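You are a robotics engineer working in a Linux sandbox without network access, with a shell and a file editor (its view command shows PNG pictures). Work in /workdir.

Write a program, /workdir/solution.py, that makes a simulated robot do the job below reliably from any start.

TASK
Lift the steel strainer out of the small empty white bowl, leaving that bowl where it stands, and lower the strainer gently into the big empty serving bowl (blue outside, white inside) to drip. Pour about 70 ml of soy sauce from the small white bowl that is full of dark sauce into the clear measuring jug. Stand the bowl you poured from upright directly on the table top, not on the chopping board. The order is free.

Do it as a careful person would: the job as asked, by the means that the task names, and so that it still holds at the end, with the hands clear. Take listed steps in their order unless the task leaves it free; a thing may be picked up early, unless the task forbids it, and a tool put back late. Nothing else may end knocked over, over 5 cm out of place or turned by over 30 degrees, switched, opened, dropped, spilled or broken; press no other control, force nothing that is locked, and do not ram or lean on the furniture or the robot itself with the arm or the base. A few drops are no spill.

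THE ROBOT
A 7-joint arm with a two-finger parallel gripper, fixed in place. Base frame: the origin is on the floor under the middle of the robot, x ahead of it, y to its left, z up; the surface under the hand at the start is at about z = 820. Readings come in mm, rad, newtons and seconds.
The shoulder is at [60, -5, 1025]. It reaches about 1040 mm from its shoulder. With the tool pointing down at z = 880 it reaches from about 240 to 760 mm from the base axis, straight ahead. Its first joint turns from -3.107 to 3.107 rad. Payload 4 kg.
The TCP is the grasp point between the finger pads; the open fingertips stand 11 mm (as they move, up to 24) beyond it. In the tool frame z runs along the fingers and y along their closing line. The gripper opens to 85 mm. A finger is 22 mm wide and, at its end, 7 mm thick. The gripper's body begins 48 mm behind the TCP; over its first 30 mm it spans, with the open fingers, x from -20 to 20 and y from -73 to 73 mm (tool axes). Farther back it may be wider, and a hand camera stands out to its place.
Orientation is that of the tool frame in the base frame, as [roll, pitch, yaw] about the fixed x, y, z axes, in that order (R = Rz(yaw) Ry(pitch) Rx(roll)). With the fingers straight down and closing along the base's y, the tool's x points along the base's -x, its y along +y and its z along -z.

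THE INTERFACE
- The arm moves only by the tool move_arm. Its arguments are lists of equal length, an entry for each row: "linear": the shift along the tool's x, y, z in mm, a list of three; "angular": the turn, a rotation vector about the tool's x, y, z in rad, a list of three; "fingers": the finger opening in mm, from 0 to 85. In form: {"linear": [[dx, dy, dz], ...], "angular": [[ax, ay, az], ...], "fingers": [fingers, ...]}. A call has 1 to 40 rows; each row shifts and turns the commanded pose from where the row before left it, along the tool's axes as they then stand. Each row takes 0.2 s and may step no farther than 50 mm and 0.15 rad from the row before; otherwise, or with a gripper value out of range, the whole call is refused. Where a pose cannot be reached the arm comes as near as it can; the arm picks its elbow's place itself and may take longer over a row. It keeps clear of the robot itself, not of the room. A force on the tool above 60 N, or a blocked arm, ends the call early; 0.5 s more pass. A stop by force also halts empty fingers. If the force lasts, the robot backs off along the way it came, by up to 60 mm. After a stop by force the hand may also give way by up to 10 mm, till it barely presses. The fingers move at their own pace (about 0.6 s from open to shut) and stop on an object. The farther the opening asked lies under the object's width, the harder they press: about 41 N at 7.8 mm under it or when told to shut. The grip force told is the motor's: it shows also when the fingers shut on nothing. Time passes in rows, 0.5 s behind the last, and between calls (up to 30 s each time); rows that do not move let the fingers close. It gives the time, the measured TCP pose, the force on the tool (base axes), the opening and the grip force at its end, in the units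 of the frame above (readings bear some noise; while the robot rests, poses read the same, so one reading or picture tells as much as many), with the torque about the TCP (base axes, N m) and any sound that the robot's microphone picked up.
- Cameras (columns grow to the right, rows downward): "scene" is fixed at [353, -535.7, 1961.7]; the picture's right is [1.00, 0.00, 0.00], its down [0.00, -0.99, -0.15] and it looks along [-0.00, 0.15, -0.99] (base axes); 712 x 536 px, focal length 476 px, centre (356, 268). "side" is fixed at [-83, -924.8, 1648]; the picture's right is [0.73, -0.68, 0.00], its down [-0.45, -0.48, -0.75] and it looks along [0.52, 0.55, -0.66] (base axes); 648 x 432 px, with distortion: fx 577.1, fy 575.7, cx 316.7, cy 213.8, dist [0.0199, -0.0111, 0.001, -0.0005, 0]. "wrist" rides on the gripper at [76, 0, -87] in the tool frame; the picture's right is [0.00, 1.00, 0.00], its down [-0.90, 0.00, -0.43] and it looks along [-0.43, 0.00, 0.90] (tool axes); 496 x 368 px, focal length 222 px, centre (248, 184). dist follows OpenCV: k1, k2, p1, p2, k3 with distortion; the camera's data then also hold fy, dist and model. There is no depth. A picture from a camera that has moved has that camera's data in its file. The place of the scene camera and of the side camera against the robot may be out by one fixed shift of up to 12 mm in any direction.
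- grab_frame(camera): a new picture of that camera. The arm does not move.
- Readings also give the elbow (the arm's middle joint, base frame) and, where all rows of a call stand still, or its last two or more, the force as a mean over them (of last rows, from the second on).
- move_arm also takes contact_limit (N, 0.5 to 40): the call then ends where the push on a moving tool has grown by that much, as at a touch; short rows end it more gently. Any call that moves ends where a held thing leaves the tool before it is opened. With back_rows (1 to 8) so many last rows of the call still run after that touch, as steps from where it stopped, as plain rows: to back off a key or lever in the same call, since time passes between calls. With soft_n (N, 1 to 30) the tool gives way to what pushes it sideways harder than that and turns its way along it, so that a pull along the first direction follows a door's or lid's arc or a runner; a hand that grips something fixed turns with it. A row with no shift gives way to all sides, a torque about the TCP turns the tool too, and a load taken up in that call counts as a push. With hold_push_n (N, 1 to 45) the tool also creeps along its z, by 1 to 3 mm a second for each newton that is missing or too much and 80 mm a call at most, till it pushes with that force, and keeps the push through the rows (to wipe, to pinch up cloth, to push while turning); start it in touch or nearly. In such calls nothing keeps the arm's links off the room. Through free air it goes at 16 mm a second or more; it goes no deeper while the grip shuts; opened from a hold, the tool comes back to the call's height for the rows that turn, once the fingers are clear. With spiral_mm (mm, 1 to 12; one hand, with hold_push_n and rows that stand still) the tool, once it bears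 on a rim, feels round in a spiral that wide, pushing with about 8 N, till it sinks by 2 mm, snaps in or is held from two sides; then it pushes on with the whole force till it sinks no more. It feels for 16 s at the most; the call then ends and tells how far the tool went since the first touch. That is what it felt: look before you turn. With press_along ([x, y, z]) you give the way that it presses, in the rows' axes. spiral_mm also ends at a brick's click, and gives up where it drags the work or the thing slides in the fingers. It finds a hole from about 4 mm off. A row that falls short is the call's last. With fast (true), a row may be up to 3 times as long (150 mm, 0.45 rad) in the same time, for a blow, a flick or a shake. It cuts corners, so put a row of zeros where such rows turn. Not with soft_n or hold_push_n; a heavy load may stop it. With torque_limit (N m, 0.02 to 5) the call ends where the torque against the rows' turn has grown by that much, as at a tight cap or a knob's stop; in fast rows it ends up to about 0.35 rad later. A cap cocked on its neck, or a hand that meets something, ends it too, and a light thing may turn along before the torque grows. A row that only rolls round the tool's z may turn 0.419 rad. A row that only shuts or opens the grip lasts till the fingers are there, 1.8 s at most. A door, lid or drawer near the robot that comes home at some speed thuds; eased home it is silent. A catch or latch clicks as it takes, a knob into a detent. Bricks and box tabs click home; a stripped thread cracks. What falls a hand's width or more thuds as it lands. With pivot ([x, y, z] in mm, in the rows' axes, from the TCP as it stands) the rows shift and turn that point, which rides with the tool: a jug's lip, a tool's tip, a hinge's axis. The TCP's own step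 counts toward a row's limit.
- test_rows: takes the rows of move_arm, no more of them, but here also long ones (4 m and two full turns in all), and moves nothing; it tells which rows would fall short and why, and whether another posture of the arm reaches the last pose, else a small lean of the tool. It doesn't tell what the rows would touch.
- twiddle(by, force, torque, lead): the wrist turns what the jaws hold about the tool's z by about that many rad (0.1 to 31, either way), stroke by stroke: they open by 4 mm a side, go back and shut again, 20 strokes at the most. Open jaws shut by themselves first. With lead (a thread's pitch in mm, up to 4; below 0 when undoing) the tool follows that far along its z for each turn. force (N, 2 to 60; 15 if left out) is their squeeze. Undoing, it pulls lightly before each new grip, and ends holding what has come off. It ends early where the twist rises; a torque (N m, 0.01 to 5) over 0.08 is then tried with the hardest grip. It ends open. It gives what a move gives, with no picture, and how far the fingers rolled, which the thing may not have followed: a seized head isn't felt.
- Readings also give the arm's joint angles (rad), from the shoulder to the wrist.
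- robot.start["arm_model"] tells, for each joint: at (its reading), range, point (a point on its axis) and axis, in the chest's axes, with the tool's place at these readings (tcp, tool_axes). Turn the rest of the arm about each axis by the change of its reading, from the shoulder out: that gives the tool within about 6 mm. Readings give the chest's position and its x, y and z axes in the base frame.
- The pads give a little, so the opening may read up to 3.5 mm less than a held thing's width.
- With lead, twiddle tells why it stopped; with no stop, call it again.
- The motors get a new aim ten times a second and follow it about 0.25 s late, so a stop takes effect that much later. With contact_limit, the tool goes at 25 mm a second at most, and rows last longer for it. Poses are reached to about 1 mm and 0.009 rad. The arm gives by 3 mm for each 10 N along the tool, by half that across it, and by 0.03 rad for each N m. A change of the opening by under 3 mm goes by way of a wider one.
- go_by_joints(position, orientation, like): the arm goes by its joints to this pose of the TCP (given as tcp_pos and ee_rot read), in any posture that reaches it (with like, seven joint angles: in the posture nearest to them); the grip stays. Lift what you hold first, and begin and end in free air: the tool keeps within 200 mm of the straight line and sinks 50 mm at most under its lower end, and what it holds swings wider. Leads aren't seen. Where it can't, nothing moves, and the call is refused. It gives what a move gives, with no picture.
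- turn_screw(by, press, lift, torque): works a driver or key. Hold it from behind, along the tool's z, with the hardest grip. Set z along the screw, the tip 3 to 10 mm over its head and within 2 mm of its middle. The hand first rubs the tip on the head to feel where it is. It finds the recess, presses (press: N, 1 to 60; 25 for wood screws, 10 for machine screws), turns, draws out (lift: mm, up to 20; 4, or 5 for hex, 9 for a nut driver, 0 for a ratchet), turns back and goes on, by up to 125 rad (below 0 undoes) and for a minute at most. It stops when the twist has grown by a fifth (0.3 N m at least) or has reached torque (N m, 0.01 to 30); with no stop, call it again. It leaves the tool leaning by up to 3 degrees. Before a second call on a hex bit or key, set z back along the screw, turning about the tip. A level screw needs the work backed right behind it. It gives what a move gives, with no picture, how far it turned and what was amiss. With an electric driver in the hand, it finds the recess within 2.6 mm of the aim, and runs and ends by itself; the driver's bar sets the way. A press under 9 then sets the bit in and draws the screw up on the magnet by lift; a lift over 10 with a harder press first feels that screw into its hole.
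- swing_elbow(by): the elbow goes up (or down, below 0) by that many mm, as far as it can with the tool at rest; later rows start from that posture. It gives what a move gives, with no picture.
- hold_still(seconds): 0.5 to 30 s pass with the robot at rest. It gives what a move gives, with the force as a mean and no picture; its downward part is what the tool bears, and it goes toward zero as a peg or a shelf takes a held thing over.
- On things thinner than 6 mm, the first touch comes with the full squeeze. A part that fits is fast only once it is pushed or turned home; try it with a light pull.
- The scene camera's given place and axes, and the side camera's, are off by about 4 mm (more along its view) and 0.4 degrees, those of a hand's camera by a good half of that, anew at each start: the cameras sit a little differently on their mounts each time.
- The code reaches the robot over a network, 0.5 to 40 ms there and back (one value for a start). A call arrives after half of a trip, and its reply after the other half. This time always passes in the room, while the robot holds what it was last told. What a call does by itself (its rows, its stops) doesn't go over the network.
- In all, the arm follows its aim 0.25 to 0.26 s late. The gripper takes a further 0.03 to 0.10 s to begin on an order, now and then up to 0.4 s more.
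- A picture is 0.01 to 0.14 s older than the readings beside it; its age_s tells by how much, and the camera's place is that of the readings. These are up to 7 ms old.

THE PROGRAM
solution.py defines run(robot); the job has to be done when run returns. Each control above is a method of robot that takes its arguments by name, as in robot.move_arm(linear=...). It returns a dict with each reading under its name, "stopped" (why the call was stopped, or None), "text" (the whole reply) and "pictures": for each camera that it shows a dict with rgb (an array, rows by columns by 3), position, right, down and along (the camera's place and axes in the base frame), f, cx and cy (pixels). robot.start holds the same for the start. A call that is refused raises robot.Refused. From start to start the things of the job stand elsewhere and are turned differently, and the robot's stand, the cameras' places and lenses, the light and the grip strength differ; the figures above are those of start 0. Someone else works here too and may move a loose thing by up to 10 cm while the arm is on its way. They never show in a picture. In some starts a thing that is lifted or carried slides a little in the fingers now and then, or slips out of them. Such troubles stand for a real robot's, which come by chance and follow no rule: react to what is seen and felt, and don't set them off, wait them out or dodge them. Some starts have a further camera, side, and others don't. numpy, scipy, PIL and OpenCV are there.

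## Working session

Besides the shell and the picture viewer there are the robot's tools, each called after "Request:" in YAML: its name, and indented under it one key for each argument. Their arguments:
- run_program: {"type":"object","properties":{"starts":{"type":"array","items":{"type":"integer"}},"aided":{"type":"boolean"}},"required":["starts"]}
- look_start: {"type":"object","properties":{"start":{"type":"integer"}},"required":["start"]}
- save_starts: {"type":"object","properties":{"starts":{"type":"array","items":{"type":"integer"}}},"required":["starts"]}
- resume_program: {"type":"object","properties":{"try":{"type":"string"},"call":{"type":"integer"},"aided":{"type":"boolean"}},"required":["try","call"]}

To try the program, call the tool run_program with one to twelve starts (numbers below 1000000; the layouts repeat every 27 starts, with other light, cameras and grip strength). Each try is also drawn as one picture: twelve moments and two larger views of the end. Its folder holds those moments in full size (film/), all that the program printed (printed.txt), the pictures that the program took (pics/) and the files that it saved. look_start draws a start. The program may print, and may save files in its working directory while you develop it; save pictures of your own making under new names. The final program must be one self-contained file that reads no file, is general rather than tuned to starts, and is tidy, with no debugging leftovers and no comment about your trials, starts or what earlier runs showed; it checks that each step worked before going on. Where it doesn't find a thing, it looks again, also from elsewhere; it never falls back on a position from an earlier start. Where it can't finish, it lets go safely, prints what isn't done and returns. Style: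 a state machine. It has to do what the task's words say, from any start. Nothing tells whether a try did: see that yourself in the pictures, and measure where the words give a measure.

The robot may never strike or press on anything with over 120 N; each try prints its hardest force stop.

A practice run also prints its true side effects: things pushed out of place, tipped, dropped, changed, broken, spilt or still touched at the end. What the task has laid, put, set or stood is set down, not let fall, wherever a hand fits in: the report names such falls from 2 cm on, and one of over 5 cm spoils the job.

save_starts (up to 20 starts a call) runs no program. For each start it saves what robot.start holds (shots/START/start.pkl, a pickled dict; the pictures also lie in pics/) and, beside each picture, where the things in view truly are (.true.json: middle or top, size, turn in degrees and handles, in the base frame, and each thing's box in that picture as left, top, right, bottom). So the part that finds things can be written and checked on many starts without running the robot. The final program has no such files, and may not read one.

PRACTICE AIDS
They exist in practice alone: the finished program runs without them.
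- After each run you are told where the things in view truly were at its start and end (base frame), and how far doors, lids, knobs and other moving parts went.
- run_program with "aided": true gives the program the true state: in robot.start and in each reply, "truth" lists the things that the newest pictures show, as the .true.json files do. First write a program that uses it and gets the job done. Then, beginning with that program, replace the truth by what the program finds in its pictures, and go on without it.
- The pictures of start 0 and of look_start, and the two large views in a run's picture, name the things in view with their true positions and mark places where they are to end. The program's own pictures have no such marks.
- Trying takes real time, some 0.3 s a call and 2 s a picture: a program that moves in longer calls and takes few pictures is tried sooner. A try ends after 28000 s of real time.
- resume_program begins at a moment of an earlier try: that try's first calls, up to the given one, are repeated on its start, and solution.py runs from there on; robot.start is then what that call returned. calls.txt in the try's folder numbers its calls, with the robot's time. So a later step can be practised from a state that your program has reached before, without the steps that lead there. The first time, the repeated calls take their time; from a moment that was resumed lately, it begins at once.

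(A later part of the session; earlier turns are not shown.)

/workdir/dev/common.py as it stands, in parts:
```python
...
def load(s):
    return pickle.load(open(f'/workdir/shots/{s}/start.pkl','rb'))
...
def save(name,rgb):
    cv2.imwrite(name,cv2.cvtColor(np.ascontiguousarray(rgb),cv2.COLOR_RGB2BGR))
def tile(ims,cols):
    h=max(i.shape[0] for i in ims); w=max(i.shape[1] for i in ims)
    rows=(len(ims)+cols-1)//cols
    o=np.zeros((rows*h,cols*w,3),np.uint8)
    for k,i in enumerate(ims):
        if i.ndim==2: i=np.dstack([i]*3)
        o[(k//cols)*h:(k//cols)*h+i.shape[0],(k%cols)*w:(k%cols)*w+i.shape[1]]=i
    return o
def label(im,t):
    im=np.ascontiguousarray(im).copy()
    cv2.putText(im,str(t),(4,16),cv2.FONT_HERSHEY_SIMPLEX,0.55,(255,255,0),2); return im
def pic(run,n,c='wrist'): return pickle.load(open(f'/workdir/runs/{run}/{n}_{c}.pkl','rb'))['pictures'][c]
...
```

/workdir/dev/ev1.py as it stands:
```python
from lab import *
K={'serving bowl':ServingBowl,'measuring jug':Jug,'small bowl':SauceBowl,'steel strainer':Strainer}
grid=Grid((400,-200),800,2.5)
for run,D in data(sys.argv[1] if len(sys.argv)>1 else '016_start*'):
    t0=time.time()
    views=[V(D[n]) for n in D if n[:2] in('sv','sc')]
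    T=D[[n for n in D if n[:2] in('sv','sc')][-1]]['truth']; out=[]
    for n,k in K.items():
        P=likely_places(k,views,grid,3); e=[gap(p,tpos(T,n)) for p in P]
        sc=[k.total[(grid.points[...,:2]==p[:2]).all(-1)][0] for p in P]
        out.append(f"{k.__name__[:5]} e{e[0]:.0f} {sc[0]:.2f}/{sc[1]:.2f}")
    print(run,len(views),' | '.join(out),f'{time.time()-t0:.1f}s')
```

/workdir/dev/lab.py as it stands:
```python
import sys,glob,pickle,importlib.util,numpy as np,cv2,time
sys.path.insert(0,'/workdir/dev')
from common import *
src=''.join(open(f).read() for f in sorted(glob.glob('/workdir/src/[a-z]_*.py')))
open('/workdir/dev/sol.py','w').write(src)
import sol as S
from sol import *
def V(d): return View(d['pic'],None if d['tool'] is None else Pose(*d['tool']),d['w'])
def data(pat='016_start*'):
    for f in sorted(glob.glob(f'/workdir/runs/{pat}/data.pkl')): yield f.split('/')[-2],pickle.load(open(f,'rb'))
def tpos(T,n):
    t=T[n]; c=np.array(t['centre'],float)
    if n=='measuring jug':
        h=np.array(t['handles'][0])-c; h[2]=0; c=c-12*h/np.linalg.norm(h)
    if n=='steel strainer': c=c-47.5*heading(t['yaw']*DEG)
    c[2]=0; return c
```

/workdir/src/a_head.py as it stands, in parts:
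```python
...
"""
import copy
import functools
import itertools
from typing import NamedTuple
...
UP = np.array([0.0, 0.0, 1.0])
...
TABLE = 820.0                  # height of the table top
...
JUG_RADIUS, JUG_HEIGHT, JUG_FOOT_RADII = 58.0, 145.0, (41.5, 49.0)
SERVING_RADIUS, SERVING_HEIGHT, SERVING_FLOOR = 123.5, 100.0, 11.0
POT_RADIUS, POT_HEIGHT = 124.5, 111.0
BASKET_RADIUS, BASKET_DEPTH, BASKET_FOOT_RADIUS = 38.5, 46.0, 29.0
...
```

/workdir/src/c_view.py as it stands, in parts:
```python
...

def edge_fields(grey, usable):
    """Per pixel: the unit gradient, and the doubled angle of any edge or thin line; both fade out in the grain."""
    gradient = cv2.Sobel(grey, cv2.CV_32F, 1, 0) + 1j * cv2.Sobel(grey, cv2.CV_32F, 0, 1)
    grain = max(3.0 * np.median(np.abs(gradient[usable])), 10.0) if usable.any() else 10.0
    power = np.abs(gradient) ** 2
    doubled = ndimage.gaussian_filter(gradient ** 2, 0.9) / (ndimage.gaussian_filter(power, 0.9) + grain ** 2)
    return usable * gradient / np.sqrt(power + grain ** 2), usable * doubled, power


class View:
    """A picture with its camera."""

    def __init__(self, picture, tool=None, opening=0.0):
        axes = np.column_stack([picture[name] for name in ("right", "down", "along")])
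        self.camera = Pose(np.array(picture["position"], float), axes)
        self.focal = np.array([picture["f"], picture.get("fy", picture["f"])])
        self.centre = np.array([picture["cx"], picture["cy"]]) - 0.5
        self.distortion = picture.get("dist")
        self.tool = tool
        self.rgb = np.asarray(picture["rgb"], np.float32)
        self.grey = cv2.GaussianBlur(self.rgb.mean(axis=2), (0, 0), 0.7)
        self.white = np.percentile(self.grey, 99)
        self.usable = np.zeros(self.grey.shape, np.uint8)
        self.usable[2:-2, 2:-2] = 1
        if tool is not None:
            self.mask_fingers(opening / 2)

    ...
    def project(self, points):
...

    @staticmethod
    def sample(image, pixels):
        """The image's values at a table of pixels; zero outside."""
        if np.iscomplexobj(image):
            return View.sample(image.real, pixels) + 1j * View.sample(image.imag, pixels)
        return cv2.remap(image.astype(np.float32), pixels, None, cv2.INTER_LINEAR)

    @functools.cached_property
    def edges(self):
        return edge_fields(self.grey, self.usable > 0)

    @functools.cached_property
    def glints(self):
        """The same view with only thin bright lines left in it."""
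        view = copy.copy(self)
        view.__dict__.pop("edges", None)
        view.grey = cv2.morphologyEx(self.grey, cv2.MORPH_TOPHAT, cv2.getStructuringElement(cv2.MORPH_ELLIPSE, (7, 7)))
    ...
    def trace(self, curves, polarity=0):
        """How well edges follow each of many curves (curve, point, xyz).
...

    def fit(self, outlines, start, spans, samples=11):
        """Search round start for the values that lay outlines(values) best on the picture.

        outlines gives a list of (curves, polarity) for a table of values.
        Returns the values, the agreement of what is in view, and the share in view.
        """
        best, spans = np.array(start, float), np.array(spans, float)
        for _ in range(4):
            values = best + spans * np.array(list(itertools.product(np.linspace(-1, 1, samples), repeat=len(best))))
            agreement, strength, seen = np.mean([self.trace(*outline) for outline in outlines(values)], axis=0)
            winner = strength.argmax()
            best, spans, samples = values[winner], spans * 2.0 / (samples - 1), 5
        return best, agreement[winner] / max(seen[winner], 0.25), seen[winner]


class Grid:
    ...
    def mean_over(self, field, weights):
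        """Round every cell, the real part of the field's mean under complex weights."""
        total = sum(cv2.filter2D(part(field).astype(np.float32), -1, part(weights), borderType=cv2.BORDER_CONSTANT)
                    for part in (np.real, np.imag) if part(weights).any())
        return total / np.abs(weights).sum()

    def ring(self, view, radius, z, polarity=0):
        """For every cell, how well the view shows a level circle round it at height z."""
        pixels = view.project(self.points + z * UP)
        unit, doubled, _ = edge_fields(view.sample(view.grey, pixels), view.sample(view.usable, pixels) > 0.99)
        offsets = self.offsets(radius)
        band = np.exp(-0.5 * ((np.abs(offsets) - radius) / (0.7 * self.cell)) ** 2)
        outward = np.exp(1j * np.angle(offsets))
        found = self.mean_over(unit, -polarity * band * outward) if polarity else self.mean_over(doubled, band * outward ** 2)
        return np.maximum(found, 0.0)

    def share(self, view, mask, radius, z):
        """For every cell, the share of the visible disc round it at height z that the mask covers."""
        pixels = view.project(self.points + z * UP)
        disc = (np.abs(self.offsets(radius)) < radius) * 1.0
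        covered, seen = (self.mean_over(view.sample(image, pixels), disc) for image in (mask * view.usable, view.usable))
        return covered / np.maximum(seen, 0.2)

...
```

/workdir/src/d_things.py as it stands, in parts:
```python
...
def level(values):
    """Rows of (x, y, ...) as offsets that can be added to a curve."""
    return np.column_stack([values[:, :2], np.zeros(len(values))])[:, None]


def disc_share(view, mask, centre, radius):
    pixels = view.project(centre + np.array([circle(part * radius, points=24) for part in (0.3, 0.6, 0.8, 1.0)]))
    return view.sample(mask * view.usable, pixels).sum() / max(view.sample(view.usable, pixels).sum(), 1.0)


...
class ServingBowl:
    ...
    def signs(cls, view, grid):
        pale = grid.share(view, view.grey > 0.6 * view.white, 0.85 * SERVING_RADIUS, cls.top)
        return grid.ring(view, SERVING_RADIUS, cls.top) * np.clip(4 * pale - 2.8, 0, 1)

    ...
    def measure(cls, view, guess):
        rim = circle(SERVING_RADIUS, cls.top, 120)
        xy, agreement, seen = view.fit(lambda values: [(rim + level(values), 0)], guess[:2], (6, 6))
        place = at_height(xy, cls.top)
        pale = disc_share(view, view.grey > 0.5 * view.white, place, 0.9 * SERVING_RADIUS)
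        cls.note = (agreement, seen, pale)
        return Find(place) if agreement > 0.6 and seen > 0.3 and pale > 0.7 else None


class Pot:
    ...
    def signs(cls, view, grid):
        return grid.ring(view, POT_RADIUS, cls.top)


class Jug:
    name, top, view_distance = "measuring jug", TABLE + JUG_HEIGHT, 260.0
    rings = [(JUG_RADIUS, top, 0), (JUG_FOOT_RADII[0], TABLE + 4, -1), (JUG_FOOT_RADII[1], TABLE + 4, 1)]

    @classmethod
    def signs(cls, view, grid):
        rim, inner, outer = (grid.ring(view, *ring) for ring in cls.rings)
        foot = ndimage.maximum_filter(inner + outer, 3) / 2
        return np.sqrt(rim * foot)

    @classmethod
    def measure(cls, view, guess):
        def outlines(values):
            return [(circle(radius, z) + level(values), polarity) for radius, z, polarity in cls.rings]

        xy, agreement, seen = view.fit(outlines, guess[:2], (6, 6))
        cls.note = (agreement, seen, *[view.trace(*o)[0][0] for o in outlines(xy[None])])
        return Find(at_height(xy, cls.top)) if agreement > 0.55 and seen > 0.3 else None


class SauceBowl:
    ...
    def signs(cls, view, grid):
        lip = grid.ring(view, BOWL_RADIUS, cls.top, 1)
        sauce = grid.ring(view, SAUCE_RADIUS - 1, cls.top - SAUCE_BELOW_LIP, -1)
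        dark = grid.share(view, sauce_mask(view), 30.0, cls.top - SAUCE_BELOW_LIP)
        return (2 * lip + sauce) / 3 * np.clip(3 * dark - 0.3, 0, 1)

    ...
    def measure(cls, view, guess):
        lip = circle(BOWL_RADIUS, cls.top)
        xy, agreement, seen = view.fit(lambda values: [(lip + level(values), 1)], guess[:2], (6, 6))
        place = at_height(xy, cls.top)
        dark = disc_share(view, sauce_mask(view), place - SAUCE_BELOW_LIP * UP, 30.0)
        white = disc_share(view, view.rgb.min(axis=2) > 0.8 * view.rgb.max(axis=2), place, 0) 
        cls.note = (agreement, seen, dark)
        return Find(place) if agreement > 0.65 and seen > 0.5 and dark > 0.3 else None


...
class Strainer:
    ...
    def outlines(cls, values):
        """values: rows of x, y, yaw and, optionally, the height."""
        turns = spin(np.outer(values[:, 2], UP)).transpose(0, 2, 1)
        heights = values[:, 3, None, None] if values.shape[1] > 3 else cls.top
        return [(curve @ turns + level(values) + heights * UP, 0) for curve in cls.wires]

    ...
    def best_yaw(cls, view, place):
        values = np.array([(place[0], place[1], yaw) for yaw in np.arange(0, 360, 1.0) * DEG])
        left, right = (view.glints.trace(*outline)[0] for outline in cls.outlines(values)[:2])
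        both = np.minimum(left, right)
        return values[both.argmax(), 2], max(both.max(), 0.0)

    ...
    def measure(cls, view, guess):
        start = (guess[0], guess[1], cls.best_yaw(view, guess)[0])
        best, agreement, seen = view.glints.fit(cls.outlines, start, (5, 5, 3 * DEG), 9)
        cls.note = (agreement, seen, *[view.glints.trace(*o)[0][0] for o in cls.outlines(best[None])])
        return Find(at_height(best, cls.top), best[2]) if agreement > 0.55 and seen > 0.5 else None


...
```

```bash
cd /workdir; python3 - <<'E'
s=open('src/c_view.py').read()
a=s.index("def edge_fields"); b=s.index("class View:")
s=s[:a]+'''class Edge(enum.Enum):
    """How a closed curve shows in a picture."""

    LIGHT_INSIDE = enum.auto()
    DARK_INSIDE = enum.auto()
    ANY = enum.auto()
    BRIGHT_LINE = enum.auto()

    def pattern(self, outward):
        """What field() holds on a curve with this outward normal (a complex unit number)."""
        return {Edge.LIGHT_INSIDE: -outward, Edge.DARK_INSIDE: outward}.get(self, outward ** 2)

    def field(self, grey, usable):
        """Per pixel, the direction of such an edge as a complex number that fades out in the grain, and its contrast."""
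        gradient = cv2.Sobel(grey, cv2.CV_32F, 1, 0) + 1j * cv2.Sobel(grey, cv2.CV_32F, 0, 1)
        contrast = np.abs(gradient)
        grain = max(3.0 * np.median(contrast[usable]), 8.0) if usable.any() else 8.0
        if self is Edge.ANY:
            power = ndimage.gaussian_filter(contrast ** 2, 0.9)
            return usable * ndimage.gaussian_filter(gradient ** 2, 0.9) / (power + grain ** 2), np.sqrt(power)
        if self is Edge.BRIGHT_LINE:
            thin = cv2.morphologyEx(grey, cv2.MORPH_TOPHAT, cv2.getStructuringElement(cv2.MORPH_ELLIPSE, (7, 7)))
            xx, yy, xy = (cv2.Sobel(thin, cv2.CV_32F, *order, ksize=5) / 4 for order in ((2, 0), (0, 2), (1, 1)))
            gradient = (yy - xx - 2j * xy) * (xx + yy < 0)
            contrast, grain = np.abs(gradient), 2 * grain
        return usable * gradient / np.hypot(contrast, grain), contrast


'''+s[b:]
a=s.index("    @functools.cached_property\n    def edges"); b=s.index("    def fit(self")
s=s[:a]+'''    def trace(self, curves, edge):
        """How well edges follow each of many counter-clockwise curves (curve, point, xyz).

        Returns the agreement (up to 1), the same weighted by contrast, and the share of each curve in view.
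        """
        if edge not in self.fields:
            field, contrast = edge.field(self.grey, self.usable > 0)
            self.fields[edge] = np.dstack([field.real, field.imag, np.sqrt(contrast), self.usable]).astype(np.float32)
        pixels = self.project(curves)
        along = np.gradient(pixels[..., 0] + 1j * pixels[..., 1], axis=1)
        wanted = edge.pattern(1j * along / (np.abs(along) + 1e-6))
        real, imaginary, contrast, usable = self.sample(self.fields[edge], pixels).transpose(2, 0, 1)
        agreement = real * wanted.real + imaginary * wanted.imag
        return agreement.mean(axis=1), (agreement * contrast).mean(axis=1), usable.mean(axis=1)

'''+s[b:]
s=s.replace('''        if np.iscomplexobj(image):
            return View.sample(image.real, pixels) + 1j * View.sample(image.imag, pixels)
''','').replace("image.astype(np.float32), pixels","np.asarray(image, np.float32), pixels")
s=s.replace("        self.tool = tool\n","        self.tool = tool\n        self.fields = {}\n").replace("(curves, polarity)","(curves, edge)")
a=s.index("    def ring(self"); b=s.index("    def share(self")
s=s[:a]+'''    def ring(self, view, radius, z, edge):
        """For every cell, how well the view shows a level circle round it at height z."""
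        pixels = view.project(self.points + z * UP)
        usable = ndimage.binary_erosion(view.sample(view.usable, pixels) > 0.99, iterations=2)
        field, _ = edge.field(view.sample(view.grey, pixels), usable)
        offsets = self.offsets(radius)
        band = np.exp(-0.5 * ((np.abs(offsets) - radius) / (0.6 * self.cell)) ** 2)
        return np.maximum(self.mean_over(field, band * edge.pattern(np.exp(1j * np.angle(offsets)))), 0.0)

'''+s[b:]
open('src/c_view.py','w').write(s)
s=open('src/a_head.py').read()
s=s.replace("import copy\nimport functools\n","import enum\n")
open('src/a_head.py','w').write(s)
s=open('src/d_things.py').read()
s=s.replace("view.glints","view")
s=s.replace("grid.ring(view, SERVING_RADIUS, cls.top)","grid.ring(view, SERVING_RADIUS, cls.top, Edge.ANY)").replace("(rim + level(values), 0)","(rim + level(values), Edge.ANY)")
s=s.replace("grid.ring(view, POT_RADIUS, cls.top)","grid.ring(view, POT_RADIUS, cls.top, Edge.ANY)")
s=s.replace("[(JUG_RADIUS, top, 0), (JUG_FOOT_RADII[0], TABLE + 4, -1), (JUG_FOOT_RADII[1], TABLE + 4, 1)]","[(JUG_RADIUS, top, Edge.ANY), (JUG_FOOT_RADII[0], TABLE + 4, Edge.DARK_INSIDE),\n             (JUG_FOOT_RADII[1], TABLE + 4, Edge.LIGHT_INSIDE)]")
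s=s.replace("level(values), polarity) for radius, z, polarity","level(values), edge) for radius, z, edge")
s=s.replace("cls.top, 1)","cls.top, Edge.LIGHT_INSIDE)").replace("SAUCE_BELOW_LIP, -1)","SAUCE_BELOW_LIP, Edge.DARK_INSIDE)").replace("(lip + level(values), 1)","(lip + level(values), Edge.LIGHT_INSIDE)")
s=s.replace("heights * UP, 0)","heights * UP, Edge.BRIGHT_LINE)").replace("grid.ring(view, BASKET_RADIUS, cls.top)","grid.ring(view, BASKET_RADIUS, cls.top, Edge.BRIGHT_LINE)")
s=s.replace("        white = disc_share(view, view.rgb.min(axis=2) > 0.8 * view.rgb.max(axis=2), place, 0) \n","")
s=s.replace("best[2]) if agreement > 0.55","best[2]) if agreement > 0.45")
open('src/d_things.py','w').write(s)
E
cd dev; python3 ev2.py '016_start*' strainer; python3 ev1.py
```

```text
== steel strainer
016_start108 strainer [-1.01  1.11] -0.1 [0.62 1.   0.55 0.82 0.49] 0.20s
016_start108 strainer2 [-1.08  1.81] -0.1 [0.72 0.86 0.74 0.66 0.46] 0.20s
016_start109 strainer [-1.99  5.16] 0.3 [0.49 1.   0.39 0.56 0.51] 0.31s
016_start109 strainer2 [-2.88  3.82] -0.6 [0.54 0.86 0.49 0.65 0.26] 0.38s
016_start111 strainer [0.92 1.1 ] 0.3 [0.62 1.   0.64 0.73 0.5 ] 0.24s
016_start111 strainer2 [-0.12  2.48] 0.0 [0.55 0.86 0.4  0.63 0.4 ] 0.28s
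016_start114 strainer [-2.84  0.58] 0.7 [0.59 1.   0.63 0.65 0.5 ] 0.21s
016_start114 strainer2 [-3.5  1.5] 0.5 [0.51 0.86 0.36 0.59 0.38] 0.30s
016_start116 strainer [-0.12  0.3 ] 0.0 [0.57 1.   0.56 0.59 0.57] 0.46s
016_start116 strainer2 [0.02 1.11] 0.0 [0.7  0.88 0.63 0.68 0.52] 0.22s
016_start117 strainer [-2.38  4.12] 0.8 [0.5  1.   0.43 0.57 0.49] 0.32s
016_start117 strainer2 None  [0.16 1.   0.19 0.18 0.1 ] 0.26s
016_start118 strainer [-1.97  2.53] 0.6 [0.54 1.   0.59 0.57 0.47] 0.22s
016_start118 strainer2 [-3.55  1.5 ] -0.6 [0.53 0.89 0.52 0.56 0.32] 0.22s
016_start119 strainer [-2.02  1.28] 0.4 [0.64 1.   0.69 0.72 0.51] 0.37s
016_start119 strainer2 [-2.65  1.61] 0.2 [0.65 0.88 0.52 0.7  0.48] 0.46s
  false 0.42 False 108 jug [ 208. -445.] [0.42 0.82 0.07 0.06 0.89]
  false 0.41 False 116 jug [ 352. -219.] [0.41 0.81 0.06 0.01 0.93]
  false 0.38 False 109 jug [ 254. -440.] [0.38 1.   0.12 0.06 0.96]
  false 0.37 False 119 jug [ 207. -346.] [0.37 1.   0.01 0.16 0.94]
  false 0.35 False 118 jug [  84. -476.] [0.35 1.   0.05 0.03 0.96]
016_start108 5 Servi e1 2.54/0.25 | Jug e2 1.25/0.34 | Sauce e10 1.51/0.16 | Strai e7 0.33/0.07 7.3s
016_start109 5 Servi e5 3.63/0.22 | Jug e4 1.39/0.44 | Sauce e4 2.09/0.10 | Strai e5 0.38/0.09 7.6s
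016_start110 5 Servi e4 3.38/0.22 | Jug e3 0.68/0.30 | Sauce e3 2.13/0.19 | Strai e4 0.43/0.08 7.0s
016_start111 5 Servi e5 2.53/0.32 | Jug e8 1.26/0.62 | Sauce e1 2.19/0.21 | Strai e3 0.50/0.12 9.3s
016_start112 3 Servi e3 0.67/0.17 | Jug e9 0.38/0.20 | Sauce e5 1.18/0.10 | Strai e6 0.18/0.05 4.3s
016_start113 5 Servi e3 2.59/0.12 | Jug e6 0.75/0.43 | Sauce e4 2.25/0.13 | Strai e6 0.44/0.09 11.8s
016_start114 5 Servi e1 2.65/0.25 | Jug e4 0.85/0.31 | Sauce e5 1.99/0.15 | Strai e4 0.48/0.08 9.2s
016_start115 3 Servi e1 1.15/0.08 | Jug e2 0.55/0.24 | Sauce e4 1.33/0.08 | Strai e5 0.30/0.05 5.2s
016_start116 5 Servi e3 3.46/0.27 | Jug e4 0.96/0.24 | Sauce e4 1.88/0.16 | Strai e3 0.36/0.07 8.8s
016_start117 5 Servi e3 2.95/0.21 | Jug e3 1.51/0.27 | Sauce e2 2.13/0.15 | Strai e11 0.22/0.09 7.6s
016_start118 5 Servi e2 3.47/0.28 | Jug e4 1.47/0.38 | Sauce e2 2.09/0.17 | Strai e1 0.49/0.07 7.8s
016_start119 5 Servi e2 2.53/0.23 | Jug e8 1.52/0.31 | Sauce e3 2.45/0.17 | Strai e8 0.47/0.08 8.9s
```

```bash
cd /workdir/dev; python3 - <<'E'
from lab import *
ims=[]
for s,n in [(108,'bowl'),(109,'sv1'),(111,'bowl'),(114,'sv1'),(116,'sv1'),(117,'bowl'),(118,'sv1'),(119,'bowl'),(115,'sv1')]:
    D=pickle.load(open(f'../runs/016_start{s}/data.pkl','rb')); v=V(D[n])
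    sm=np.log(cv2.GaussianBlur(v.rgb,(0,0),1.2)+10)
    sl=np.hypot(cv2.Sobel(sm,-1,1,0),cv2.Sobel(sm,-1,0,1)).mean(axis=2)/8
    med=np.median(sl[v.usable>0])
    im=v.rgb.astype(np.uint8).copy()
    im[sl>0.008]=(255,255,0); im[sl>0.012]=(255,120,0); im[sl>0.02]=(200,0,0); im[v.usable==0]//=3
    ims.append(label(im,f'{s} {n} {med:.4f}'))
save('t.png',tile(ims,3))
E
```

```text
(no output)
```

View /workdir/dev/t.png

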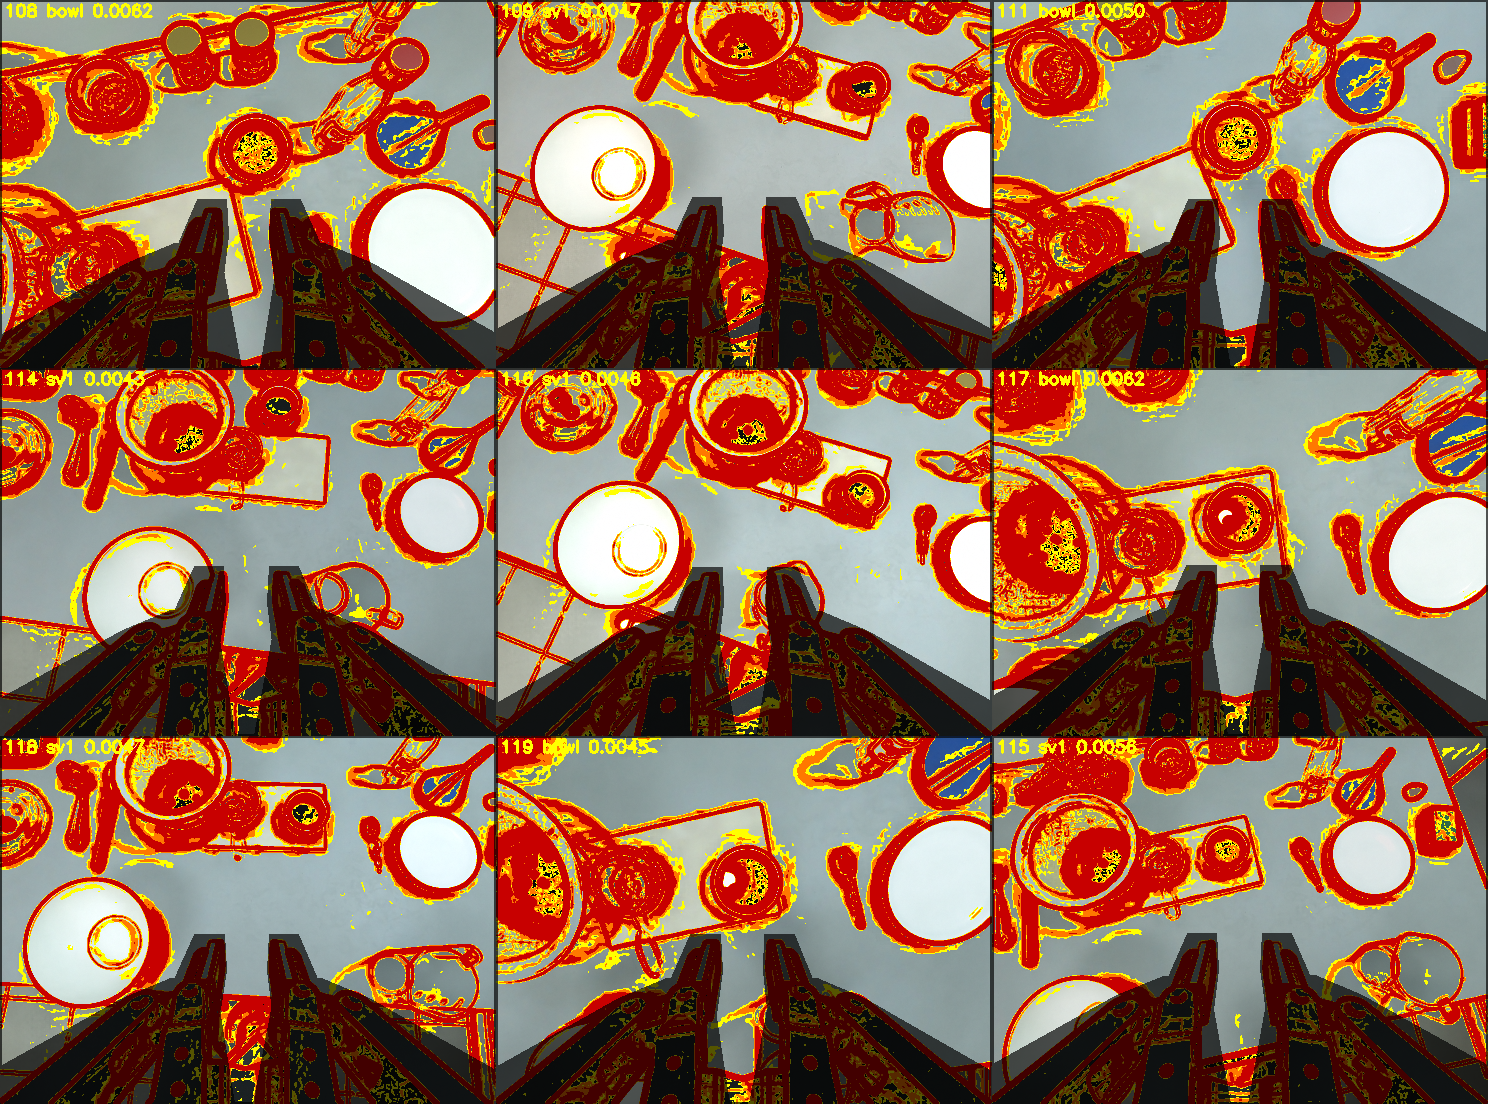

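```bash
cd /workdir/dev; python3 - <<'E'
from lab import *
save('t.png',tile([label(pic('008_start24',n)['rgb'],n) for n in ['g1','up','over','low','contact','end']],3))
E
```

```text
(no output)
```

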